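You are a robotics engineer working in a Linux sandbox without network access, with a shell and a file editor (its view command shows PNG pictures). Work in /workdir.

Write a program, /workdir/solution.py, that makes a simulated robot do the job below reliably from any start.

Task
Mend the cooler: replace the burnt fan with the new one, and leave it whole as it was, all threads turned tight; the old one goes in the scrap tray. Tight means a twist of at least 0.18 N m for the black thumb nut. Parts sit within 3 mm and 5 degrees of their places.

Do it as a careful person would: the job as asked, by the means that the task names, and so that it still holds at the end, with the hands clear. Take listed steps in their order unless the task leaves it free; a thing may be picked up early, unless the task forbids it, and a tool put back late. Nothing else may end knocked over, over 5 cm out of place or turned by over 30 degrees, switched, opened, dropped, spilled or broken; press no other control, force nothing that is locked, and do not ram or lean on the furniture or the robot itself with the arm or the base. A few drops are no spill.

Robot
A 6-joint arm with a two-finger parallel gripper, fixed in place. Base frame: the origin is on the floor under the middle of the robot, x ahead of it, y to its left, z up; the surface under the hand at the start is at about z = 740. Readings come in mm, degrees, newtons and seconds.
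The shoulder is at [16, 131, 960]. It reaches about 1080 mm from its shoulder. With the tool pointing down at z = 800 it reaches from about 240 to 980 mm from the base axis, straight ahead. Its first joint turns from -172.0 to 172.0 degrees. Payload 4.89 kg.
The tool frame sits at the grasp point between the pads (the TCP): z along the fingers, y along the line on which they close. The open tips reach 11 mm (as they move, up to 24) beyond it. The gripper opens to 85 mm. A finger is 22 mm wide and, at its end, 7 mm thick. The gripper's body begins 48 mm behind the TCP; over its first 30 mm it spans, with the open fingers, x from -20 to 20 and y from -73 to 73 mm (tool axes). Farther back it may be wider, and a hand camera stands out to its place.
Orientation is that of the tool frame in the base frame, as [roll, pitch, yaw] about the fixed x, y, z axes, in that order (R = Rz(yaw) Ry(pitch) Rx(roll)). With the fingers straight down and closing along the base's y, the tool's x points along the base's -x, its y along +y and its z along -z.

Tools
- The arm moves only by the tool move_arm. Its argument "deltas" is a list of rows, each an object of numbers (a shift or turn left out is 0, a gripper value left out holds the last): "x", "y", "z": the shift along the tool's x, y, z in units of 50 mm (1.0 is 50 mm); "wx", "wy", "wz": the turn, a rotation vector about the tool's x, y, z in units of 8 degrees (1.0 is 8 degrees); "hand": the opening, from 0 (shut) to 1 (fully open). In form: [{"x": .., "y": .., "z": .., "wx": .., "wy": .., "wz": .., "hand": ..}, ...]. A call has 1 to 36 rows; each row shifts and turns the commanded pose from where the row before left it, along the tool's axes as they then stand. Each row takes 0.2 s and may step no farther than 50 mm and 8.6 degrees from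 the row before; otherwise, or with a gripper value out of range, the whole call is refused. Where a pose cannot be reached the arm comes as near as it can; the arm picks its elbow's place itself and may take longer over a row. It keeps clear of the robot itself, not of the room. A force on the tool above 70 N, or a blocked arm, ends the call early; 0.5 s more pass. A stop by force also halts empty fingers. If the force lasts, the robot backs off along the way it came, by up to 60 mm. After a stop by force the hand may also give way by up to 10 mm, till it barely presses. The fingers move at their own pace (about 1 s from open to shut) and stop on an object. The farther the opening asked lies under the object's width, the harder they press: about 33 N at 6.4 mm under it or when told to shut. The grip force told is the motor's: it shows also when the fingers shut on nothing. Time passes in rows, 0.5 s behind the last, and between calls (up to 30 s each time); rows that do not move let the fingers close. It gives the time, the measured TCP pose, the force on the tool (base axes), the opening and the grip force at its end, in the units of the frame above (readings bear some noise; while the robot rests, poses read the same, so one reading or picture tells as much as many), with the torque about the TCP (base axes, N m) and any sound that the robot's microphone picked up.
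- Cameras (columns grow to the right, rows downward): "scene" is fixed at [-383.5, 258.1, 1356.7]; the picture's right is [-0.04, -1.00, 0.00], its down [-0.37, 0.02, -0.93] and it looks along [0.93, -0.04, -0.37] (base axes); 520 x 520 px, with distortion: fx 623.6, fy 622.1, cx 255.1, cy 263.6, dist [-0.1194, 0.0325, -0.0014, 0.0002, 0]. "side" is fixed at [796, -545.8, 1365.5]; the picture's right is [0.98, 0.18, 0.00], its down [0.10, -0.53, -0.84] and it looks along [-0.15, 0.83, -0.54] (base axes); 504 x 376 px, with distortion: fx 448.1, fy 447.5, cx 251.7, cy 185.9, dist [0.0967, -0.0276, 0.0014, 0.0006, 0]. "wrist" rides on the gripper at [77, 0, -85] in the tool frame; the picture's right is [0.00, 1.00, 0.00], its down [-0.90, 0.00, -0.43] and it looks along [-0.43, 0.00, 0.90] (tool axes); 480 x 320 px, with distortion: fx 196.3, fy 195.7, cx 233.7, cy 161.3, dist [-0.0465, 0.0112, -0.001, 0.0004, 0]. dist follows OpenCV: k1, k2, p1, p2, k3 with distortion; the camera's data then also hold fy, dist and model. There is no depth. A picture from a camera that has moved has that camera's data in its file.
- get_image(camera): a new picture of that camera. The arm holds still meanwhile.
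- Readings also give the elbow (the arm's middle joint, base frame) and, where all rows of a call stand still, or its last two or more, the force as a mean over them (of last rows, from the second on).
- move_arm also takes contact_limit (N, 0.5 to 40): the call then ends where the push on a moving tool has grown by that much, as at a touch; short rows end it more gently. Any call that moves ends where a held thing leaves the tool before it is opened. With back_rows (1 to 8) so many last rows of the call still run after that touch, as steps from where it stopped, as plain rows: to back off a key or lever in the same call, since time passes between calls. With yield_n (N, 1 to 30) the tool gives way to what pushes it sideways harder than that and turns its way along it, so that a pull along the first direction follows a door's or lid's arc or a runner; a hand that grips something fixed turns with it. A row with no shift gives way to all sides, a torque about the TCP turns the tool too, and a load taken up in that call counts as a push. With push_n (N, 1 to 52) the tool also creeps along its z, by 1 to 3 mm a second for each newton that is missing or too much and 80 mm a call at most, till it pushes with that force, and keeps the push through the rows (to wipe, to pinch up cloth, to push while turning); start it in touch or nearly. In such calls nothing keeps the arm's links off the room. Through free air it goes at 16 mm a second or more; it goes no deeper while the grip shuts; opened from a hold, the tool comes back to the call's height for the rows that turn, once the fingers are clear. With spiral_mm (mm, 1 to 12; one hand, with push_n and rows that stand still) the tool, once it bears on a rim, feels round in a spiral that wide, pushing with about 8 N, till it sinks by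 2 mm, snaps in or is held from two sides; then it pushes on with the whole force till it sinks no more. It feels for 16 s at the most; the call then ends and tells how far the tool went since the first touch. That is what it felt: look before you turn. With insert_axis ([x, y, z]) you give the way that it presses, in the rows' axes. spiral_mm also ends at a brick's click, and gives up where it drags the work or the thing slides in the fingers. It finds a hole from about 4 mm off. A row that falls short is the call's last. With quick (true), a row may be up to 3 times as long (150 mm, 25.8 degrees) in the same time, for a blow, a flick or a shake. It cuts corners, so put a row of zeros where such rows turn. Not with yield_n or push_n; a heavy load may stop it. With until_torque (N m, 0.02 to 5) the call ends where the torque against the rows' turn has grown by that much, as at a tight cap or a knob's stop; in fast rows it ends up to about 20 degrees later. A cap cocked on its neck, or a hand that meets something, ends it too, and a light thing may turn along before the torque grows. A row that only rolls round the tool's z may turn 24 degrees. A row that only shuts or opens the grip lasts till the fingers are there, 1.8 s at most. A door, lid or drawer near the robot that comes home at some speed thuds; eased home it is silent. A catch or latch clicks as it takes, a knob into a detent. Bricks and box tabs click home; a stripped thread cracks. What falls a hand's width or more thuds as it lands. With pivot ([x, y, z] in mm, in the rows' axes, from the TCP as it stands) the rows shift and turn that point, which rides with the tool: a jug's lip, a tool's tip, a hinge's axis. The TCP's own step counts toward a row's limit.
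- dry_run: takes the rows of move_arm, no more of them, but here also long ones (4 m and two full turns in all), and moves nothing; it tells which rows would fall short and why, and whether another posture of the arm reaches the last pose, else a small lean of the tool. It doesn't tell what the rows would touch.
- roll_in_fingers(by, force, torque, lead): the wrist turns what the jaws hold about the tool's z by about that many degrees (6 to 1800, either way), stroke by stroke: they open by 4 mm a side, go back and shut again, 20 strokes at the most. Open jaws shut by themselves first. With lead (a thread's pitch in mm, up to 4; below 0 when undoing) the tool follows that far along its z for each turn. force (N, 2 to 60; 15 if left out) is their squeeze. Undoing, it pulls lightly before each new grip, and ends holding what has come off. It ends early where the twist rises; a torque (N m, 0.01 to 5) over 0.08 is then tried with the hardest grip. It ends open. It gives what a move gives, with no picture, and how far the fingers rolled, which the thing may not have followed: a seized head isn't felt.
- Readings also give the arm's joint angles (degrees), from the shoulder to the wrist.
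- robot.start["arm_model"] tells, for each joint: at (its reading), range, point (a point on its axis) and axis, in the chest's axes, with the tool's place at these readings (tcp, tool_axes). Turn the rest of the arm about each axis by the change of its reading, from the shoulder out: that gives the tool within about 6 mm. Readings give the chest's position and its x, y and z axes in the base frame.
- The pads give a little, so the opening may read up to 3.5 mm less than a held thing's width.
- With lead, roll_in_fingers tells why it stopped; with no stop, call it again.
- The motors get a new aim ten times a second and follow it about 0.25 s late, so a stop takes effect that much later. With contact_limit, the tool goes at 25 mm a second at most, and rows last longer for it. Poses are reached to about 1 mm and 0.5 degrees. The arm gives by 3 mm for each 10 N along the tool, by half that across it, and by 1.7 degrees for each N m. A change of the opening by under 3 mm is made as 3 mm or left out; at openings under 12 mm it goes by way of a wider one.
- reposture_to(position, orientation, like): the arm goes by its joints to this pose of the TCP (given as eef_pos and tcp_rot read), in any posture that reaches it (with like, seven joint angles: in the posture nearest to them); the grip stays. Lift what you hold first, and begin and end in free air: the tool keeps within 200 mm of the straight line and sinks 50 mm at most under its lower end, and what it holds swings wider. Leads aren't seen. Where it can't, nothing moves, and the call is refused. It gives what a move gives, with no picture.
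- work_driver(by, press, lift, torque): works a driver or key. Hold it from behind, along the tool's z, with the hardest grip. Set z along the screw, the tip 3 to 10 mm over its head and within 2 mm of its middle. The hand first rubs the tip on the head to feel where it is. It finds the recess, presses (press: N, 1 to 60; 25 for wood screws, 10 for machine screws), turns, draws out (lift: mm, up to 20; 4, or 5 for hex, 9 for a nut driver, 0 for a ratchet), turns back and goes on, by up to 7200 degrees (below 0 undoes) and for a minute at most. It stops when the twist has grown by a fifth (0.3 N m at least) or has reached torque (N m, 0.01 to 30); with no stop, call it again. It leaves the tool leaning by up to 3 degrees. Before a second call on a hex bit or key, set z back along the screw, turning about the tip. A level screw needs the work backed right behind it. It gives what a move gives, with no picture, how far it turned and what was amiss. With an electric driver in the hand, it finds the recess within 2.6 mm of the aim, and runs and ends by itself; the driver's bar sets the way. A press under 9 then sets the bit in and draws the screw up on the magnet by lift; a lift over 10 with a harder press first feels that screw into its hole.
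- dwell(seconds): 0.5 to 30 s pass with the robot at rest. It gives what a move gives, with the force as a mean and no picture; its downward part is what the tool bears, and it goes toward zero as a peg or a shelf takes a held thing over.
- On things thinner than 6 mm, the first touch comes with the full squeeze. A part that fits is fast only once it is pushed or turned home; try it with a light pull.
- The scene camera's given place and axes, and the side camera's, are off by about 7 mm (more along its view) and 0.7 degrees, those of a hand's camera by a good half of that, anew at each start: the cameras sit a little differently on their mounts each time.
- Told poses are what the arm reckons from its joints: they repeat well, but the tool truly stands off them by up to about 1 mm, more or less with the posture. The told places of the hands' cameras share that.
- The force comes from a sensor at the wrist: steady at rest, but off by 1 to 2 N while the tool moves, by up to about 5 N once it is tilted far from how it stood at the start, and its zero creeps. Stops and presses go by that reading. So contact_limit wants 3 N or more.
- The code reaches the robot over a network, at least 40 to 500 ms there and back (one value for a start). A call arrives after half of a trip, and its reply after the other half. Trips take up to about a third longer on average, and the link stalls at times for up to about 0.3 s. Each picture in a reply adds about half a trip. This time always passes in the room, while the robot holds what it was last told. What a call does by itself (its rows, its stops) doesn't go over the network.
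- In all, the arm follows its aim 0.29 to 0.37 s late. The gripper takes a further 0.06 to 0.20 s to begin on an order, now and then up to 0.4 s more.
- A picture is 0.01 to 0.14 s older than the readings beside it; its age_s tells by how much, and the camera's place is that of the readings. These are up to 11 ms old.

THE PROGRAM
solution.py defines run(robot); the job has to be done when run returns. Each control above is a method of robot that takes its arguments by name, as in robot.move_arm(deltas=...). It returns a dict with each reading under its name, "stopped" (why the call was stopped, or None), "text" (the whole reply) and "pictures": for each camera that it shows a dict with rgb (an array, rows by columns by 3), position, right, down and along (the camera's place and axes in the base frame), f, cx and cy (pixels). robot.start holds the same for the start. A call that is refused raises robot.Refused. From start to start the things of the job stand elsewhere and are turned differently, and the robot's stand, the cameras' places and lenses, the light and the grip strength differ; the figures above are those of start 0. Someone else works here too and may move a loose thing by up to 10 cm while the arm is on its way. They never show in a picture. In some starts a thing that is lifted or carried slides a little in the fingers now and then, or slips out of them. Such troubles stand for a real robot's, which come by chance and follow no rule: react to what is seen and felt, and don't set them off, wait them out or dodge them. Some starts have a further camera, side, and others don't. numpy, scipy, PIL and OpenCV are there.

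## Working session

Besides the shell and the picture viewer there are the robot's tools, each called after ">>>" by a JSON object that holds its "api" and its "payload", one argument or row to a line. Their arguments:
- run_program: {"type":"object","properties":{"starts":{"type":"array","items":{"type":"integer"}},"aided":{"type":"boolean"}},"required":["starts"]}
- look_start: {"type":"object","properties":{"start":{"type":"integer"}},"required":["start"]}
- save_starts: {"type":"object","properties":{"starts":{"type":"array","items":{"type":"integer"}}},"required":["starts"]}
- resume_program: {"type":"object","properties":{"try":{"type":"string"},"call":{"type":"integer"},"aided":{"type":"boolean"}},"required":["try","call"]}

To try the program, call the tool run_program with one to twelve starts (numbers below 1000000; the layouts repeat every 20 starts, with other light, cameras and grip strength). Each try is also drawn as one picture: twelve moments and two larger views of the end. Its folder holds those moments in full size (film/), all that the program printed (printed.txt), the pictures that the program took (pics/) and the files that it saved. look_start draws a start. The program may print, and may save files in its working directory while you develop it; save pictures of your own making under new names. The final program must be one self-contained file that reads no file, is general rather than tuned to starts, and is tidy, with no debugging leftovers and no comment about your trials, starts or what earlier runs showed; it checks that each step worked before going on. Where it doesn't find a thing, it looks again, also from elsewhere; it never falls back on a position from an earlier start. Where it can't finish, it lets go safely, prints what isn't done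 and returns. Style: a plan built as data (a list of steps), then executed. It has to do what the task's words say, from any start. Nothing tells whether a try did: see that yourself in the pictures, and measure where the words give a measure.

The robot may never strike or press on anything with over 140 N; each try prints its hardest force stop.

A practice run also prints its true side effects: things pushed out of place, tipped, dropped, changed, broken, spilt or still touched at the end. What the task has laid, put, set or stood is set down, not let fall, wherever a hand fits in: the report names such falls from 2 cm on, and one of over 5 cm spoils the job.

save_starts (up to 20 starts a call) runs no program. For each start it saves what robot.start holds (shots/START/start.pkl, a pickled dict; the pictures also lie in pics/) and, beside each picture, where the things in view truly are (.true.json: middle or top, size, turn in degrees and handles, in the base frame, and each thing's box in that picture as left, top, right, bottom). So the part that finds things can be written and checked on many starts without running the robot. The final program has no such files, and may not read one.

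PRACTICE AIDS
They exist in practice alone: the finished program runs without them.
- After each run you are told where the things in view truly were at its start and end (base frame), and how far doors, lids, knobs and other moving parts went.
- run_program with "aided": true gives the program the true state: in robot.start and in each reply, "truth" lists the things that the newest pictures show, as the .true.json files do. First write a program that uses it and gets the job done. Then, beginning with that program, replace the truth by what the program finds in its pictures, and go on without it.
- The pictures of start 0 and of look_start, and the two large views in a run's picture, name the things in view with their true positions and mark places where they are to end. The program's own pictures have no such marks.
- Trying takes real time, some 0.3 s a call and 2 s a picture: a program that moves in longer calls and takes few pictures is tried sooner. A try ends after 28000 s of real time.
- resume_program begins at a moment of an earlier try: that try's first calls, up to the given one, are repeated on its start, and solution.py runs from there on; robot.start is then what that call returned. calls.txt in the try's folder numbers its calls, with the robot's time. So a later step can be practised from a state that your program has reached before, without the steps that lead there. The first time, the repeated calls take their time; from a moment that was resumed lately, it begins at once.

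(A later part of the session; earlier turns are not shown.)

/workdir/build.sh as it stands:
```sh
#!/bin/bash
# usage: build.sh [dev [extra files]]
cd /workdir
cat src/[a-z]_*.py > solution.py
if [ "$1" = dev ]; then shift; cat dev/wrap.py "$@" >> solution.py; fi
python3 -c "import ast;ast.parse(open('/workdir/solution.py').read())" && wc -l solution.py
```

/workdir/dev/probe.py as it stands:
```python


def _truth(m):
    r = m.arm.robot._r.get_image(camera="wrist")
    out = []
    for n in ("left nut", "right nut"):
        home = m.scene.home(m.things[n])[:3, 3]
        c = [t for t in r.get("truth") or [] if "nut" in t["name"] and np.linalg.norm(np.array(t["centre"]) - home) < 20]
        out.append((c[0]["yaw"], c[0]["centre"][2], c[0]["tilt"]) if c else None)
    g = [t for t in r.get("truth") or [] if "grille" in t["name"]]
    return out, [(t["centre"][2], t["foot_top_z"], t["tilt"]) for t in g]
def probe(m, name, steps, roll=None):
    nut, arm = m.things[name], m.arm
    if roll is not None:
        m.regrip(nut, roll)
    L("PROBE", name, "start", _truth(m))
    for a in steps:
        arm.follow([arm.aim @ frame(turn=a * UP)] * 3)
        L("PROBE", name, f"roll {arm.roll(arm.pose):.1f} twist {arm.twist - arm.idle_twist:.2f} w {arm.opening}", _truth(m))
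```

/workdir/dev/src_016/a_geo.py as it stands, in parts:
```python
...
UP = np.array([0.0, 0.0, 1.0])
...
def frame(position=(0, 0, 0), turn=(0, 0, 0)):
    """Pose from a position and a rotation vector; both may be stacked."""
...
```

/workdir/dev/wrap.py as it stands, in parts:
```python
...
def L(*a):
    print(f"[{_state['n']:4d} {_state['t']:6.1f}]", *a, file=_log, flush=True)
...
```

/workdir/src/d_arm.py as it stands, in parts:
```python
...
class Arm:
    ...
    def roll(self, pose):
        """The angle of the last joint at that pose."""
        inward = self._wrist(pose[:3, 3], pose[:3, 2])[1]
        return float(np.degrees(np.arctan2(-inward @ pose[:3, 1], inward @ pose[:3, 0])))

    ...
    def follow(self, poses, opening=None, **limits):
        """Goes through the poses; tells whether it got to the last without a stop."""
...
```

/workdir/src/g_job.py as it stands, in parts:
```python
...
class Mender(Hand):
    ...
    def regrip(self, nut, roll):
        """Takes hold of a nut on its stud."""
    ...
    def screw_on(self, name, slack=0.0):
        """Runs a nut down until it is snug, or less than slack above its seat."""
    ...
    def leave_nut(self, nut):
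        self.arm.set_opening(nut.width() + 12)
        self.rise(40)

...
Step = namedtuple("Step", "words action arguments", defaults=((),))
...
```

```bash
cd /workdir && grep STEP runs/016_start41/log.txt | tail -12; ls runs/016_start41/state*; cat > /tmp/e2.py <<'E'
RESUME=("016_start41",CALL,(0,0),None)
def ramp(m, name, aim, step=10):
    nut, arm = m.things[name], m.arm
    for _ in range(4):
        m.regrip(nut, -160)
        L("PROBE", name, "start", _truth(m))
        while arm.roll(arm.aim) < 155:
            s = step if arm.twist - arm.idle_twist < 0.08 else 4
            arm.follow([arm.aim @ frame(turn=s * UP)] * 3)
            L("PROBE", name, f"roll {arm.roll(arm.pose):.1f} twist {arm.twist - arm.idle_twist:.2f} w {arm.opening} F {arm.pull:.1f}", _truth(m))
            if arm.twist - arm.idle_twist > aim:
                m.leave_nut(nut); return
    m.leave_nut(nut)
def _exp(m):
    m.screw_on("left nut", 1.7)
    ramp(m, "left nut", 0.22, 15)
    m.screw_on("right nut", 1.9)
    ramp(m, "right nut", 0.22, 15)
    ramp(m, "left nut", 0.3)
    ramp(m, "right nut", 0.3)
PLAN = [Step("experiment", _exp)]
RESUME=("016_start41",CALL,(0,1),None)
E
```

```text
[ 282  534.1] STEP put back the fan frame cpu 70 rss 201
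[ 360  679.2] STEP put back the filter cassette cpu 110 rss 201
[ 387  714.6] STEP put back the grille cpu 112 rss 201
[ 416  752.4] STEP screw on the left nut, loosely cpu 113 rss 201
[ 475  857.7] STEP screw on the right nut cpu 115 rss 201
[ 543  982.4] STEP screw down the left nut cpu 117 rss 201
[ 553 1000.2] STEP tighten the right nut cpu 117 rss 201
[ 573 1029.9] STEP tighten the left nut cpu 117 rss 201
[ 607 1080.4] STEP check that the right nut is still tight cpu 117 rss 201
[ 625 1110.2] STEP check that the burnt fan still lies in the tray cpu 117 rss 201
[ 632 1116.4] STEP look the cooler over cpu 118 rss 201
[ 635 1121.5] STEP take the hand away cpu 118 rss 201
runs/016_start41/state_0007.pkl
runs/016_start41/state_0010.pkl
runs/016_start41/state_0014.pkl
runs/016_start41/state_0026.pkl
runs/016_start41/state_0086.pkl
runs/016_start41/state_0152.pkl
runs/016_start41/state_0191.pkl
runs/016_start41/state_0207.pkl
runs/016_start41/state_0224.pkl
runs/016_start41/state_0227.pkl
runs/016_start41/state_0256.pkl
runs/016_start41/state_0282.pkl
runs/016_start41/state_0360.pkl
runs/016_start41/state_0387.pkl
runs/016_start41/state_0416.pkl
runs/016_start41/state_0475.pkl
runs/016_start41/state_0543.pkl
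runs/016_start41/state_0553.pkl
runs/016_start41/state_0573.pkl
runs/016_start41/state_0607.pkl
runs/016_start41/state_0625.pkl
runs/016_start41/state_0632.pkl
runs/016_start41/state_0635.pkl
runs/016_start41/state_0637.pkl
```

```bash
cd /workdir && sed -i 's/CALL/416/' /tmp/e2.py && ./build.sh dev dev/probe.py dev/resume.py /tmp/e2.py && sed -n 414,418p runs/016_start41/calls.txt | cut -c1-200
```

```text
2008 solution.py
414 751.2 s move_arm
415 752.4 s dwell
416 752.6 s get_image
417 755.3 s move_arm
418 756.5 s dwell
```

>>> {"api": "resume_program", "payload": {
  "try": "016_start41",
  "call": 416,
  "aided": true
}}

```text
start 41: the program ran to its end; ended at 758 s after 5 calls; force stops 0; side effects: none; picture: runs/022_start41/film.png
truly, at the start (base frame, mm): fan middle [630.0, -106.0, 800.0], turned -90.0 degrees; fan middle [644.0, -333.0, 754.0], turned -99.0 degrees; fan middle [630.0, -194.0, 800.0], turned -90.0 degrees; blue fan frame middle [630.0, -150.0, 819.0], turned -90.0 degrees; yellow filter cassette middle [630.0, -150.0, 830.0], turned -90.0 degrees; fan grille middle [630.0, -150.0, 840.0], turned -90.0 degrees; black thumb nut middle [630.0, -68.0, 853.0], turned -90.0 degrees; black thumb nut middle [630.0, -232.0, 853.0], turned -90.0 degrees; burnt fan middle [630.0, -150.0, 800.0], turned -90.0 degrees; scrap tray top [702.0, -451.0, 744.0], turned 106.0 degrees; scrap tray middle [702.0, -451.0, 755.0], turned 106.0 degrees
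truly, at the end (base frame, mm): fan middle [630.0, -106.0, 800.0], turned -90.0 degrees; fan middle [630.0, -150.0, 800.0], turned 0.0 degrees; fan middle [630.0, -194.0, 800.0], turned -90.0 degrees; blue fan frame middle [630.0, -150.0, 819.0], turned -90.0 degrees; yellow filter cassette middle [630.0, -150.0, 830.0], turned -90.0 degrees; fan grille middle [630.0, -150.0, 840.0], turned -90.0 degrees; black thumb nut middle [514.0, 17.0, 748.0], turned 36.0 degrees; black thumb nut middle [509.0, -319.0, 748.0], turned 22.0 degrees; burnt fan middle [703.0, -450.0, 758.0], turned -75.0 degrees; scrap tray top [702.0, -451.0, 744.0], turned 106.0 degrees; leaflet middle [876.0, -125.0, 873.0], turned -85.0 degrees
)) / scale, 0.15, 0.25)
               ~~~~^^^^^^^^^^^^^^^^^^^^^^^^^^^^^^^^^^^^^^^^^^^^^^^^^^^^^^^^^^^^^^^^^^^^^^^^^^^^^^^^^^^^^^^^^
  File "solution.py", line 1989, in ramp
    nut, arm = m.things[name], m.arm
               ^^^^^^^^
AttributeError: 'numpy.ndarray' object has no attribute 'things'

t=757.9 calls=3
```

```bash
cd /workdir && sed -i 's/ramp(m/_ramp(m/' /tmp/e2.py && ./build.sh dev dev/probe.py dev/resume.py /tmp/e2.py
```

```text
2008 solution.py
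```

>>> {"api": "resume_program", "payload": {
  "try": "016_start41",
  "call": 416,
  "aided": true
}}

```text
start 41: the program ran to its end; ended at 3736 s after 1971 calls; force stops 0; side effects: none; picture: runs/023_start41/film.png
truly, at the start (base frame, mm): fan middle [630.0, -106.0, 800.0], turned -90.0 degrees; fan middle [644.0, -333.0, 754.0], turned -99.0 degrees; fan middle [630.0, -194.0, 800.0], turned -90.0 degrees; blue fan frame middle [630.0, -150.0, 819.0], turned -90.0 degrees; yellow filter cassette middle [630.0, -150.0, 830.0], turned -90.0 degrees; fan grille middle [630.0, -150.0, 840.0], turned -90.0 degrees; black thumb nut middle [630.0, -68.0, 853.0], turned -90.0 degrees; black thumb nut middle [630.0, -232.0, 853.0], turned -90.0 degrees; burnt fan middle [630.0, -150.0, 800.0], turned -90.0 degrees; scrap tray top [702.0, -451.0, 744.0], turned 106.0 degrees; scrap tray middle [702.0, -451.0, 755.0], turned 106.0 degrees
truly, at the end (base frame, mm): fan middle [630.0, -106.0, 800.0], turned -90.0 degrees; fan middle [630.0, -150.0, 800.0], turned 0.0 degrees; fan middle [630.0, -194.0, 800.0], turned -90.0 degrees; blue fan frame middle [630.0, -150.0, 825.0], turned -90.0 degrees; yellow filter cassette middle [630.0, -150.0, 836.0], turned -89.0 degrees; fan grille middle [630.0, -149.0, 847.0], turned -89.0 degrees; black thumb nut middle [630.0, -68.0, 852.0], turned -140.0 degrees; black thumb nut middle [321.0, -307.0, 753.0], turned -4.0 degrees; burnt fan middle [703.0, -450.0, 758.0], turned -75.0 degrees; scrap tray top [702.0, -451.0, 744.0], turned 106.0 degrees; scrap tray middle [702.0, -451.0, 755.0], turned 106.0 degrees; leaflet middle [876.0, -125.0, 873.0], turned -85.0 degrees
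: carry_out(m, s)
                                    ~~~~~~~~~^^^^^^
  File "solution.py", line 1924, in carry_out
    _carry0(mender, step)
    ~~~~~~~^^^^^^^^^^^^^^
  File "solution.py", line 1792, in carry_out
    raise GiveUp(f"{ATTEMPTS} attempts failed")
<run_path>.GiveUp: 12 attempts failed

t=3735.9 calls=1853
```

```bash
cd /workdir && grep -E "PROBE|heard|SAYS" runs/023_start41/log.txt | cut -c15-200 | head -90
```

```text
PROBE left nut start ([(70.0, 854.0, 0), None], [(840.0, [836.0, 845.0], 0)])
PROBE left nut roll -145.2 twist -0.03 w 24.4 F -0.7 ([(55.0, 854.0, 0), None], [(840.0, [836.0, 845.0], 0)])
PROBE left nut roll -130.1 twist 0.02 w 24.4 F -0.7 ([(40.0, 854.0, 0), None], [(840.0, [836.0, 845.0], 0)])
PROBE left nut roll -115.2 twist -0.01 w 24.4 F -1.0 ([(25.0, 854.0, 0), None], [(840.0, [836.0, 845.0], 0)])
PROBE left nut roll -100.0 twist -0.02 w 24.4 F -0.5 ([(10.0, 854.0, 0), None], [(840.0, [836.0, 845.0], 0)])
PROBE left nut roll -84.7 twist 0.03 w 24.4 F -0.7 ([(-5.0, 854.0, 0), None], [(840.0, [836.0, 845.0], 0)])
PROBE left nut roll -69.8 twist 0.03 w 24.4 F -1.0 ([(-20.0, 854.0, 0), None], [(840.0, [836.0, 845.0], 0)])
PROBE left nut roll -54.7 twist 0.03 w 24.4 F -0.7 ([(-35.0, 854.0, 0), None], [(840.0, [836.0, 845.0], 0)])
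PROBE left nut roll -40.1 twist 0.02 w 24.4 F -0.9 ([(-50.0, 854.0, 0), None], [(840.0, [836.0, 845.0], 0)])
PROBE left nut roll -25.0 twist 0.03 w 24.4 F -1.2 ([(-65.0, 853.0, 0), None], [(840.0, [836.0, 845.0], 0)])
PROBE left nut roll -10.0 twist 0.03 w 24.4 F -0.8 ([(-79.0, 853.0, 0), None], [(840.0, [836.0, 845.0], 0)])
PROBE left nut roll 4.9 twist -0.02 w 24.4 F -0.9 ([(-94.0, 853.0, 0), None], [(840.0, [836.0, 845.0], 0)])
PROBE left nut roll 20.3 twist 0.00 w 24.4 F -0.9 ([(-110.0, 853.0, 0), None], [(841.0, [836.0, 845.0], 0)])
PROBE left nut roll 35.2 twist 0.01 w 24.4 F -1.1 ([(-124.0, 853.0, 0), None], [(841.0, [836.0, 846.0], 0)])
PROBE left nut roll 50.3 twist 0.03 w 24.0 F -1.0 ([(-140.0, 853.0, 0), None], [(841.0, [836.0, 846.0], 0)])
PROBE left nut roll 64.8 twist 0.01 w 24.0 F -1.1 ([(-154.0, 853.0, 0), None], [(841.0, [836.0, 847.0], 1)])
PROBE left nut roll 80.2 twist 0.02 w 24.0 F -1.2 ([(-169.0, 853.0, 0), None], [(841.0, [836.0, 847.0], 1)])
PROBE left nut roll 95.1 twist 0.00 w 24.0 F -0.5 ([(176.0, 853.0, 0), None], [(842.0, [835.0, 848.0], 1)])
PROBE left nut roll 109.9 twist -0.02 w 24.0 F -0.5 ([(161.0, 853.0, 0), None], [(842.0, [835.0, 848.0], 1)])
PROBE left nut roll 125.0 twist -0.04 w 24.0 F -0.6 ([(146.0, 853.0, 0), None], [(842.0, [835.0, 849.0], 1)])
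PROBE left nut roll 139.9 twist -0.01 w 24.0 F -0.6 ([(131.0, 853.0, 0), None], [(842.0, [835.0, 850.0], 2)])
PROBE left nut roll 154.8 twist 0.00 w 24.0 F -0.4 ([(116.0, 853.0, 0), None], [(843.0, [835.0, 850.0], 2)])
PROBE left nut start ([(116.0, 853.0, 0), None], [(843.0, [835.0, 850.0], 2)])
PROBE left nut roll -145.1 twist 0.00 w 24.0 F -0.6 ([(102.0, 853.0, 0), None], [(843.0, [835.0, 851.0], 2)])
PROBE left nut roll -130.2 twist 0.03 w 24.0 F -0.5 ([(87.0, 853.0, 0), None], [(843.0, [835.0, 851.0], 2)])
PROBE left nut roll -115.3 twist 0.02 w 24.0 F -0.4 ([(72.0, 853.0, 0), None], [(843.0, [835.0, 851.0], 2)])
PROBE left nut roll -100.2 twist 0.05 w 24.0 F -0.7 ([(57.0, 853.0, 0), None], [(843.0, [835.0, 851.0], 2)])
PROBE left nut roll -85.2 twist 0.10 w 24.0 F -0.9 ([(42.0, 853.0, 0), None], [(843.0, [835.0, 852.0], 3)])
PROBE left nut roll -81.2 twist 0.12 w 24.0 F -0.6 ([(38.0, 853.0, 0), None], [(843.0, [835.0, 852.0], 3)])
PROBE left nut roll -77.1 twist 0.10 w 24.0 F -0.8 ([(34.0, 853.0, 0), None], [(843.0, [835.0, 852.0], 3)])
PROBE left nut roll -73.3 twist 0.12 w 24.0 F -0.8 ([(30.0, 853.0, 0), None], [(843.0, [834.0, 852.0], 3)])
PROBE left nut roll -68.9 twist 0.08 w 24.0 F -0.6 ([(26.0, 853.0, 0), None], [(843.0, [834.0, 852.0], 3)])
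PROBE left nut roll -65.3 twist 0.07 w 24.0 F -0.8 ([(22.0, 853.0, 0), None], [(843.0, [834.0, 852.0], 3)])
PROBE left nut roll -50.5 twist 0.20 w 24.0 F -0.4 ([(8.0, 853.0, 0), None], [(844.0, [834.0, 853.0], 3)])
PROBE left nut roll -46.4 twist 0.15 w 24.0 F -0.7 ([(4.0, 853.0, 0), None], [(844.0, [834.0, 853.0], 3)])
PROBE left nut roll -42.2 twist 0.13 w 24.0 F -0.4 ([(0.0, 853.0, 0), None], [(844.0, [834.0, 853.0], 3)])
PROBE left nut roll -38.5 twist 0.16 w 24.0 F -0.6 ([(-4.0, 853.0, 0), None], [(844.0, [834.0, 853.0], 3)])
PROBE left nut roll -34.3 twist 0.20 w 24.0 F -0.6 ([(-8.0, 853.0, 0), None], [(844.0, [834.0, 854.0], 3)])
PROBE left nut roll -30.2 twist 0.15 w 24.0 F -1.1 ([(-12.0, 853.0, 0), None], [(844.0, [834.0, 854.0], 3)])
PROBE left nut roll -26.1 twist 0.14 w 24.0 F -0.9 ([(-16.0, 853.0, 0), None], [(844.0, [834.0, 854.0], 3)])
PROBE left nut roll -22.3 twist 0.20 w 24.0 F -1.1 ([(-20.0, 853.0, 0), None], [(844.0, [834.0, 854.0], 3)])
PROBE left nut roll -18.4 twist 0.11 w 24.0 F -0.8 ([(-24.0, 853.0, 0), None], [(844.0, [834.0, 854.0], 3)])
PROBE left nut roll -14.4 twist 0.19 w 24.0 F -0.8 ([(-28.0, 853.0, 0), None], [(844.0, [834.0, 854.0], 3)])
PROBE left nut roll -10.4 twist 0.17 w 24.0 F -0.8 ([(-32.0, 853.0, 0), None], [(844.0, [834.0, 854.0], 4)])
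PROBE left nut roll -6.4 twist 0.18 w 24.0 F -0.8 ([(-36.0, 853.0, 0), None], [(844.0, [834.0, 855.0], 4)])
PROBE left nut roll -2.5 twist 0.17 w 24.0 F -0.6 ([(-40.0, 853.0, 0), None], [(844.0, [834.0, 855.0], 4)])
PROBE left nut roll 1.4 twist 0.18 w 24.0 F -0.9 ([(-44.0, 853.0, 0), None], [(844.0, [834.0, 855.0], 4)])
PROBE left nut roll 5.3 twist 0.15 w 24.0 F -0.9 ([(-48.0, 853.0, 0), None], [(845.0, [834.0, 855.0], 4)])
PROBE left nut roll 9.6 twist 0.17 w 24.0 F -0.8 ([(-52.0, 853.0, 0), None], [(845.0, [834.0, 855.0], 4)])
PROBE left nut roll 13.4 twist 0.16 w 24.0 F -0.8 ([(-55.0, 853.0, 0), None], [(845.0, [834.0, 855.0], 4)])
PROBE left nut roll 17.3 twist 0.16 w 24.0 F -0.6 ([(-59.0, 853.0, 0), None], [(845.0, [834.0, 856.0], 4)])
PROBE left nut roll 21.3 twist 0.12 w 24.0 F -0.6 ([(-63.0, 853.0, 0), None], [(845.0, [834.0, 856.0], 4)])
PROBE left nut roll 25.6 twist 0.14 w 24.0 F -0.7 ([(-68.0, 853.0, 0), None], [(845.0, [834.0, 856.0], 4)])
PROBE left nut roll 29.5 twist 0.22 w 24.0 F -0.9 ([(-71.0, 853.0, 0), None], [(845.0, [834.0, 856.0], 4)])
PROBE left nut roll 33.4 twist 0.16 w 24.0 F -1.0 ([(-75.0, 853.0, 0), None], [(845.0, [834.0, 856.0], 4)])
PROBE left nut roll 37.4 twist 0.15 w 24.0 F -0.7 ([(-79.0, 852.0, 0), None], [(845.0, [834.0, 856.0], 4)])
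PROBE left nut roll 41.4 twist 0.21 w 24.0 F -0.4 ([(-83.0, 852.0, 0), None], [(845.0, [834.0, 856.0], 4)])
PROBE left nut roll 45.3 twist 0.19 w 24.0 F -0.8 ([(-87.0, 852.0, 0), None], [(845.0, [834.0, 857.0], 4)])
PROBE left nut roll 49.5 twist 0.19 w 24.0 F -0.9 ([(-91.0, 852.0, 0), None], [(845.0, [834.0, 857.0], 4)])
PROBE left nut roll 53.5 twist 0.24 w 24.0 F -0.6 ([(-95.0, 852.0, 0), None], [(845.0, [834.0, 857.0], 4)])
SAYS experiment: the right nut won't go onto its thread
PROBE left nut start ([(-129.0, 852.0, 0), None], [(846.0, [833.0, 859.0], 5)])
PROBE left nut roll -146.0 twist 0.12 w 25.6 F -0.6 ([(-137.0, 852.0, 0), None], [(846.0, [833.0, 859.0], 5)])
PROBE left nut roll -142.0 twist 0.04 w 25.6 F -0.8 ([(-137.0, 852.0, 0), None], [(846.0, [833.0, 859.0], 5)])
PROBE left nut roll -127.5 twist 0.29 w 24.0 F -0.6 ([(-140.0, 852.0, 0), None], [(846.0, [833.0, 859.0], 5)])
SAYS experiment: the right nut won't go onto its thread
PROBE left nut start ([(-127.0, 852.0, 0), None], [(846.0, [833.0, 860.0], 5)])
PROBE left nut roll -145.2 twist 0.15 w 26.0 F -0.5 ([(-140.0, 852.0, 0), None], [(847.0, [833.0, 860.0], 6)])
PROBE left nut roll -141.1 twist 0.11 w 25.6 F -0.5 ([(-140.0, 852.0, 0), None], [(847.0, [833.0, 860.0], 6)])
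PROBE left nut roll -137.1 twist 0.10 w 25.2 F -0.6 ([(-140.0, 852.0, 0), None], [(847.0, [833.0, 860.0], 6)])
PROBE left nut roll -132.9 twist 0.02 w 24.8 F -0.6 ([(-140.0, 852.0, 0), None], [(847.0, [833.0, 860.0], 6)])
PROBE left nut roll -118.8 twist 0.50 w 25.2 F -0.6 ([(-140.0, 852.0, 0), None], [(847.0, [833.0, 860.0], 6)])
SAYS experiment: the right nut won't go onto its thread
PROBE left nut start ([(-133.0, 852.0, 0), None], [(847.0, [833.0, 860.0], 6)])
PROBE left nut roll -145.6 twist 0.17 w 26.0 F -0.1 ([(-140.0, 852.0, 0), None], [(847.0, [833.0, 860.0], 6)])
PROBE left nut roll -141.6 twist 0.15 w 25.6 F -0.3 ([(-140.0, 852.0, 0), None], [(847.0, [833.0, 860.0], 6)])
PROBE left nut roll -137.4 twist 0.05 w 25.2 F -0.4 ([(-140.0, 852.0, 0), None], [(847.0, [833.0, 860.0], 6)])
PROBE left nut roll -123.2 twist 0.49 w 24.4 F -0.4 ([(-140.0, 852.0, 0), None], [(847.0, [833.0, 860.0], 6)])
SAYS experiment: the right nut won't go onto its thread
PROBE left nut start ([(-129.0, 852.0, 0), None], [(847.0, [833.0, 860.0], 6)])
PROBE left nut roll -144.9 twist 0.11 w 26.0 F -0.4 ([(-140.0, 852.0, 0), None], [(847.0, [833.0, 860.0], 6)])
PROBE left nut roll -140.8 twist 0.10 w 25.6 F -0.4 ([(-140.0, 852.0, 0), None], [(847.0, [833.0, 860.0], 6)])
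PROBE left nut roll -136.8 twist 0.03 w 25.2 F -0.4 ([(-140.0, 852.0, 0), None], [(847.0, [833.0, 860.0], 6)])
PROBE left nut roll -122.5 twist 0.48 w 24.8 F -0.6 ([(-140.0, 852.0, 0), None], [(847.0, [833.0, 860.0], 6)])
SAYS experiment: the right nut slipped from the fingers
PROBE left nut start ([(-132.0, 852.0, 0), None], [(847.0, [833.0, 860.0], 6)])
PROBE left nut roll -145.5 twist 0.20 w 26.0 F -0.5 ([(-140.0, 852.0, 0), None], [(847.0, [833.0, 860.0], 6)])
PROBE left nut roll -141.6 twist 0.11 w 25.6 F -0.6 ([(-140.0, 852.0, 0), None], [(847.0, [833.0, 860.0], 6)])
PROBE left nut roll -137.6 twist 0.08 w 25.2 F -0.5 ([(-140.0, 852.0, 0), None], [(847.0, [833.0, 860.0], 6)])
PROBE left nut roll -133.4 twist 0.01 w 24.8 F -0.7 ([(-140.0, 852.0, 0), None], [(847.0, [833.0, 860.0], 6)])
```

```bash
cd /workdir && grep -il crack runs/*/log.txt runs/*/printed.txt | head; cat > /tmp/e3.py <<'E'
def _exp(m):
    m.arm.robot.dwell(seconds=30)
    probe(m, "left nut", [1.5]*14 + [-1.5]*14 + [-5]*14, 0)
    m.leave_nut(m.things["left nut"])
    probe(m, "right nut", [1.5]*14 + [-1.5]*14 + [-5]*10, 0)
    m.leave_nut(m.things["right nut"])
PLAN = [Step("experiment", _exp)]
ATTEMPTS = 1
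RESUME=("016_start41",637,(0,1),None)
E
./build.sh dev dev/probe.py dev/resume.py /tmp/e3.py
```

```text
1995 solution.py
```

>>> {"api": "resume_program", "payload": {
  "try": "016_start41",
  "call": 637,
  "aided": true
}}

```text
start 41: the program ran to its end; ended at 1321 s after 188 calls; force stops 0; side effects: none; picture: runs/024_start41/film.png
truly, at the start (base frame, mm): fan middle [630.0, -106.0, 800.0], turned -90.0 degrees; fan middle [644.0, -333.0, 754.0], turned -99.0 degrees; fan middle [630.0, -194.0, 800.0], turned -90.0 degrees; blue fan frame middle [630.0, -150.0, 819.0], turned -90.0 degrees; yellow filter cassette middle [630.0, -150.0, 830.0], turned -90.0 degrees; fan grille middle [630.0, -150.0, 840.0], turned -90.0 degrees; black thumb nut middle [630.0, -68.0, 853.0], turned -90.0 degrees; black thumb nut middle [630.0, -232.0, 853.0], turned -90.0 degrees; burnt fan middle [630.0, -150.0, 800.0], turned -90.0 degrees; scrap tray top [702.0, -451.0, 744.0], turned 106.0 degrees; scrap tray middle [702.0, -451.0, 755.0], turned 106.0 degrees
truly, at the end (base frame, mm): fan middle [630.0, -106.0, 800.0], turned -90.0 degrees; fan middle [630.0, -150.0, 800.0], turned 0.0 degrees; fan middle [630.0, -194.0, 800.0], turned -90.0 degrees; blue fan frame middle [630.0, -151.0, 819.0], turned -90.0 degrees; yellow filter cassette middle [630.0, -151.0, 830.0], turned -90.0 degrees; fan grille middle [630.0, -151.0, 841.0], turned -90.0 degrees; black thumb nut middle [630.0, -68.0, 854.0], turned 90.0 degrees; black thumb nut middle [630.0, -232.0, 853.0], turned -29.0 degrees; burnt fan middle [703.0, -450.0, 758.0], turned -75.0 degrees; scrap tray top [702.0, -451.0, 744.0], turned 106.0 degrees; leaflet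 middle [876.0, -125.0, 873.0], turned -85.0 degrees; scrap tray middle [702.0, -451.0, 755.0], turned 106.0 degrees
t=1321.3 calls=104
```

```bash
cd /workdir && grep -E "PROBE|heard|SAYS" runs/024_start41/log.txt | cut -c21-130
```

```text
left nut start ([(22.0, 854.0, 0), (-80.0, 853.0, 0)], [(840.0, [836.0, 845.0], 0)])
left nut roll 1.4 twist 0.07 w 26.0 ([(21.0, 854.0, 0), (-80.0, 853.0, 0)], [(840.0, [836.0, 845.0], 0)])
left nut roll 2.7 twist 0.11 w 26.0 ([(20.0, 854.0, 0), (-80.0, 853.0, 0)], [(840.0, [836.0, 845.0], 0)])
left nut roll 4.1 twist 0.11 w 26.0 ([(18.0, 854.0, 0), (-80.0, 853.0, 0)], [(840.0, [836.0, 845.0], 0)])
left nut roll 5.5 twist 0.08 w 26.0 ([(17.0, 854.0, 0), (-80.0, 853.0, 0)], [(840.0, [836.0, 845.0], 0)])
left nut roll 7.2 twist 0.10 w 26.0 ([(15.0, 854.0, 0), (-80.0, 853.0, 0)], [(840.0, [836.0, 845.0], 0)])
left nut roll 8.6 twist 0.10 w 26.0 ([(14.0, 854.0, 0), (-80.0, 853.0, 0)], [(840.0, [836.0, 845.0], 0)])
left nut roll 10.1 twist 0.11 w 26.0 ([(12.0, 854.0, 0), (-80.0, 853.0, 0)], [(840.0, [836.0, 845.0], 0)])
left nut roll 11.5 twist 0.11 w 26.0 ([(11.0, 854.0, 0), (-80.0, 853.0, 0)], [(840.0, [836.0, 845.0], 0)])
left nut roll 12.9 twist 0.12 w 26.0 ([(9.0, 854.0, 0), (-80.0, 853.0, 0)], [(840.0, [836.0, 845.0], 0)])
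left nut roll 14.6 twist 0.15 w 26.0 ([(8.0, 854.0, 0), (-80.0, 853.0, 0)], [(840.0, [836.0, 845.0], 0)])
left nut roll 16.1 twist 0.11 w 26.0 ([(6.0, 854.0, 0), (-80.0, 853.0, 0)], [(840.0, [836.0, 845.0], 0)])
left nut roll 17.5 twist 0.12 w 26.0 ([(5.0, 854.0, 0), (-80.0, 853.0, 0)], [(840.0, [836.0, 845.0], 0)])
left nut roll 19.1 twist 0.12 w 26.0 ([(3.0, 854.0, 0), (-80.0, 853.0, 0)], [(840.0, [836.0, 845.0], 0)])
left nut roll 20.6 twist 0.12 w 26.0 ([(2.0, 854.0, 0), (-80.0, 853.0, 0)], [(840.0, [836.0, 845.0], 0)])
left nut roll 19.6 twist 0.01 w 26.0 ([(3.0, 854.0, 0), (-80.0, 853.0, 0)], [(840.0, [836.0, 845.0], 0)])
left nut roll 18.0 twist -0.06 w 26.0 ([(4.0, 854.0, 0), (-80.0, 853.0, 0)], [(840.0, [836.0, 845.0], 0)])
left nut roll 16.6 twist -0.03 w 26.0 ([(6.0, 854.0, 0), (-80.0, 853.0, 0)], [(840.0, [836.0, 845.0], 0)])
left nut roll 15.1 twist -0.01 w 26.0 ([(7.0, 854.0, 0), (-80.0, 853.0, 0)], [(840.0, [836.0, 845.0], 0)])
left nut roll 13.5 twist -0.05 w 26.0 ([(9.0, 854.0, 0), (-80.0, 853.0, 0)], [(840.0, [836.0, 845.0], 0)])
left nut roll 12.1 twist -0.03 w 26.0 ([(10.0, 854.0, 0), (-80.0, 853.0, 0)], [(840.0, [836.0, 845.0], 0)])
left nut roll 10.6 twist -0.02 w 26.0 ([(11.0, 854.0, 0), (-80.0, 853.0, 0)], [(840.0, [836.0, 845.0], 0)])
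left nut roll 9.2 twist -0.03 w 26.0 ([(13.0, 854.0, 0), (-80.0, 853.0, 0)], [(840.0, [836.0, 845.0], 0)])
left nut roll 7.7 twist -0.03 w 26.0 ([(14.0, 854.0, 0), (-80.0, 853.0, 0)], [(840.0, [836.0, 845.0], 0)])
left nut roll 6.1 twist -0.04 w 26.0 ([(15.0, 854.0, 0), (-80.0, 853.0, 0)], [(840.0, [836.0, 845.0], 0)])
left nut roll 4.6 twist -0.04 w 26.0 ([(17.0, 854.0, 0), (-80.0, 853.0, 0)], [(840.0, [836.0, 845.0], 0)])
left nut roll 3.0 twist -0.08 w 26.0 ([(18.0, 854.0, 0), (-80.0, 853.0, 0)], [(840.0, [836.0, 845.0], 0)])
left nut roll 1.4 twist -0.05 w 26.0 ([(20.0, 854.0, 0), (-80.0, 853.0, 0)], [(840.0, [836.0, 845.0], 0)])
left nut roll 0.0 twist -0.06 w 26.0 ([(21.0, 854.0, 0), (-80.0, 853.0, 0)], [(840.0, [836.0, 845.0], 0)])
left nut roll -4.8 twist -0.03 w 26.0 ([(26.0, 854.0, 0), (-80.0, 853.0, 0)], [(840.0, [836.0, 845.0], 0)])
left nut roll -9.7 twist 0.00 w 25.6 ([(31.0, 854.0, 0), (-80.0, 853.0, 0)], [(840.0, [835.0, 845.0], 0)])
left nut roll -14.9 twist -0.05 w 25.6 ([(36.0, 854.0, 0), (-80.0, 853.0, 0)], [(840.0, [835.0, 845.0], 0)])
left nut roll -19.9 twist -0.03 w 25.6 ([(41.0, 854.0, 0), (-80.0, 853.0, 0)], [(840.0, [835.0, 845.0], 0)])
left nut roll -24.9 twist -0.02 w 25.6 ([(46.0, 854.0, 0), (-80.0, 853.0, 0)], [(840.0, [835.0, 845.0], 0)])
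left nut roll -30.0 twist -0.01 w 25.6 ([(51.0, 854.0, 0), (-80.0, 853.0, 0)], [(840.0, [835.0, 845.0], 0)])
left nut roll -34.9 twist -0.02 w 25.6 ([(56.0, 854.0, 0), (-80.0, 853.0, 0)], [(840.0, [835.0, 845.0], 0)])
left nut roll -39.9 twist -0.02 w 25.6 ([(61.0, 854.0, 0), (-80.0, 853.0, 0)], [(840.0, [835.0, 845.0], 0)])
left nut roll -44.9 twist 0.00 w 25.6 ([(66.0, 854.0, 0), (-80.0, 853.0, 0)], [(840.0, [835.0, 845.0], 0)])
left nut roll -49.9 twist -0.03 w 25.6 ([(71.0, 854.0, 0), (-80.0, 853.0, 0)], [(840.0, [835.0, 845.0], 0)])
left nut roll -54.7 twist -0.01 w 25.6 ([(75.0, 854.0, 0), (-80.0, 853.0, 0)], [(840.0, [835.0, 845.0], 0)])
left nut roll -59.7 twist 0.00 w 25.6 ([(81.0, 854.0, 0), (-80.0, 853.0, 0)], [(840.0, [835.0, 845.0], 0)])
left nut roll -65.0 twist -0.01 w 25.6 ([(86.0, 854.0, 0), (-80.0, 853.0, 0)], [(840.0, [835.0, 845.0], 0)])
left nut roll -69.8 twist -0.01 w 25.6 ([(90.0, 854.0, 0), (-80.0, 853.0, 0)], [(840.0, [835.0, 845.0], 0)])
right nut start ([(90.0, 854.0, 0), (-80.0, 853.0, 0)], [(840.0, [835.0, 845.0], 0)])
right nut roll 1.3 twist 0.10 w 26.0 ([(90.0, 854.0, 0), (-81.0, 853.0, 0)], [(840.0, [835.0, 845.0], 0)])
right nut roll 2.7 twist 0.06 w 26.0 ([(91.0, 854.0, 0), (-82.0, 853.0, 0)], [(840.0, [835.0, 845.0], 0)])
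right nut roll 4.3 twist 0.08 w 26.0 ([(91.0, 854.0, 0), (-84.0, 853.0, 0)], [(840.0, [835.0, 845.0], 0)])
right nut roll 5.7 twist 0.08 w 26.0 ([(91.0, 854.0, 0), (-85.0, 853.0, 0)], [(840.0, [835.0, 845.0], 0)])
right nut roll 7.5 twist 0.06 w 26.0 ([(91.0, 854.0, 0), (-87.0, 853.0, 0)], [(840.0, [835.0, 845.0], 0)])
right nut roll 9.0 twist 0.09 w 26.0 ([(91.0, 854.0, 0), (-88.0, 853.0, 0)], [(840.0, [835.0, 845.0], 0)])
right nut roll 10.3 twist 0.09 w 26.0 ([(91.0, 854.0, 0), (-90.0, 853.0, 0)], [(840.0, [835.0, 845.0], 0)])
right nut roll 11.8 twist 0.11 w 26.0 ([(91.0, 854.0, 0), (-91.0, 853.0, 0)], [(840.0, [835.0, 845.0], 0)])
right nut roll 13.2 twist 0.08 w 26.0 ([(91.0, 854.0, 0), (-92.0, 853.0, 0)], [(840.0, [835.0, 845.0], 0)])
right nut roll 14.8 twist 0.08 w 26.0 ([(91.0, 854.0, 0), (-94.0, 853.0, 0)], [(840.0, [835.0, 845.0], 0)])
right nut roll 16.4 twist 0.10 w 26.0 ([(91.0, 854.0, 0), (-95.0, 853.0, 0)], [(840.0, [835.0, 845.0], 0)])
right nut roll 17.8 twist 0.10 w 26.0 ([(91.0, 854.0, 0), (-97.0, 853.0, 0)], [(840.0, [835.0, 845.0], 0)])
right nut roll 19.3 twist 0.16 w 26.0 ([(91.0, 854.0, 0), (-98.0, 853.0, 0)], [(840.0, [835.0, 845.0], 0)])
right nut roll 20.7 twist 0.06 w 26.0 ([(91.0, 854.0, 0), (-99.0, 853.0, 0)], [(840.0, [835.0, 845.0], 0)])
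right nut roll 19.9 twist -0.09 w 26.0 ([(90.0, 854.0, 0), (-98.0, 853.0, 0)], [(840.0, [835.0, 845.0], 0)])
right nut roll 18.3 twist -0.14 w 26.0 ([(90.0, 854.0, 0), (-97.0, 853.0, 0)], [(840.0, [835.0, 845.0], 0)])
right nut roll 16.8 twist -0.02 w 26.0 ([(90.0, 854.0, 0), (-95.0, 853.0, 0)], [(840.0, [835.0, 845.0], 0)])
right nut roll 15.3 twist -0.06 w 26.0 ([(90.0, 854.0, 0), (-94.0, 853.0, 0)], [(840.0, [835.0, 845.0], 0)])
right nut roll 13.8 twist -0.05 w 26.0 ([(90.0, 854.0, 0), (-92.0, 853.0, 0)], [(840.0, [835.0, 845.0], 0)])
right nut roll 12.4 twist -0.05 w 26.0 ([(90.0, 854.0, 0), (-91.0, 853.0, 0)], [(840.0, [835.0, 845.0], 0)])
right nut roll 10.6 twist -0.05 w 26.0 ([(90.0, 854.0, 0), (-89.0, 853.0, 0)], [(840.0, [835.0, 845.0], 0)])
right nut roll 9.2 twist -0.08 w 26.0 ([(90.0, 854.0, 0), (-88.0, 853.0, 0)], [(840.0, [835.0, 845.0], 0)])
right nut roll 7.6 twist -0.02 w 26.0 ([(90.0, 854.0, 0), (-86.0, 853.0, 0)], [(840.0, [835.0, 845.0], 0)])
right nut roll 6.1 twist -0.03 w 26.0 ([(90.0, 854.0, 0), (-85.0, 853.0, 0)], [(840.0, [835.0, 845.0], 0)])
right nut roll 4.6 twist -0.06 w 26.0 ([(90.0, 854.0, 0), (-83.0, 853.0, 0)], [(840.0, [835.0, 845.0], 0)])
right nut roll 3.1 twist -0.06 w 26.0 ([(90.0, 854.0, 0), (-82.0, 853.0, 0)], [(840.0, [835.0, 845.0], 0)])
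right nut roll 1.6 twist -0.04 w 26.0 ([(90.0, 854.0, 0), (-80.0, 853.0, 0)], [(840.0, [835.0, 845.0], 0)])
right nut roll 0.1 twist -0.07 w 26.0 ([(90.0, 854.0, 0), (-79.0, 853.0, 0)], [(840.0, [835.0, 845.0], 0)])
right nut roll -4.8 twist -0.03 w 26.0 ([(90.0, 854.0, 0), (-74.0, 853.0, 0)], [(840.0, [835.0, 845.0], 0)])
right nut roll -10.0 twist -0.04 w 26.0 ([(90.0, 854.0, 0), (-69.0, 853.0, 0)], [(840.0, [835.0, 845.0], 0)])
right nut roll -14.9 twist -0.03 w 26.0 ([(90.0, 854.0, 0), (-64.0, 853.0, 0)], [(840.0, [835.0, 845.0], 0)])
right nut roll -19.7 twist -0.03 w 26.0 ([(90.0, 854.0, 0), (-59.0, 853.0, 0)], [(840.0, [835.0, 845.0], 0)])
right nut roll -24.7 twist -0.05 w 26.0 ([(90.0, 854.0, 0), (-54.0, 853.0, 0)], [(840.0, [836.0, 845.0], 0)])
right nut roll -29.8 twist -0.04 w 26.0 ([(90.0, 854.0, 0), (-49.0, 853.0, 0)], [(840.0, [836.0, 845.0], 0)])
right nut roll -35.0 twist -0.03 w 26.0 ([(90.0, 854.0, 0), (-44.0, 853.0, 0)], [(840.0, [836.0, 845.0], 0)])
right nut roll -40.2 twist -0.02 w 26.0 ([(90.0, 854.0, 0), (-39.0, 853.0, 0)], [(841.0, [836.0, 845.0], 0)])
right nut roll -45.0 twist -0.02 w 26.0 ([(90.0, 854.0, 0), (-34.0, 853.0, 0)], [(841.0, [836.0, 845.0], 0)])
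right nut roll -50.1 twist -0.03 w 26.0 ([(90.0, 854.0, 0), (-29.0, 853.0, 0)], [(841.0, [836.0, 845.0], 0)])
```

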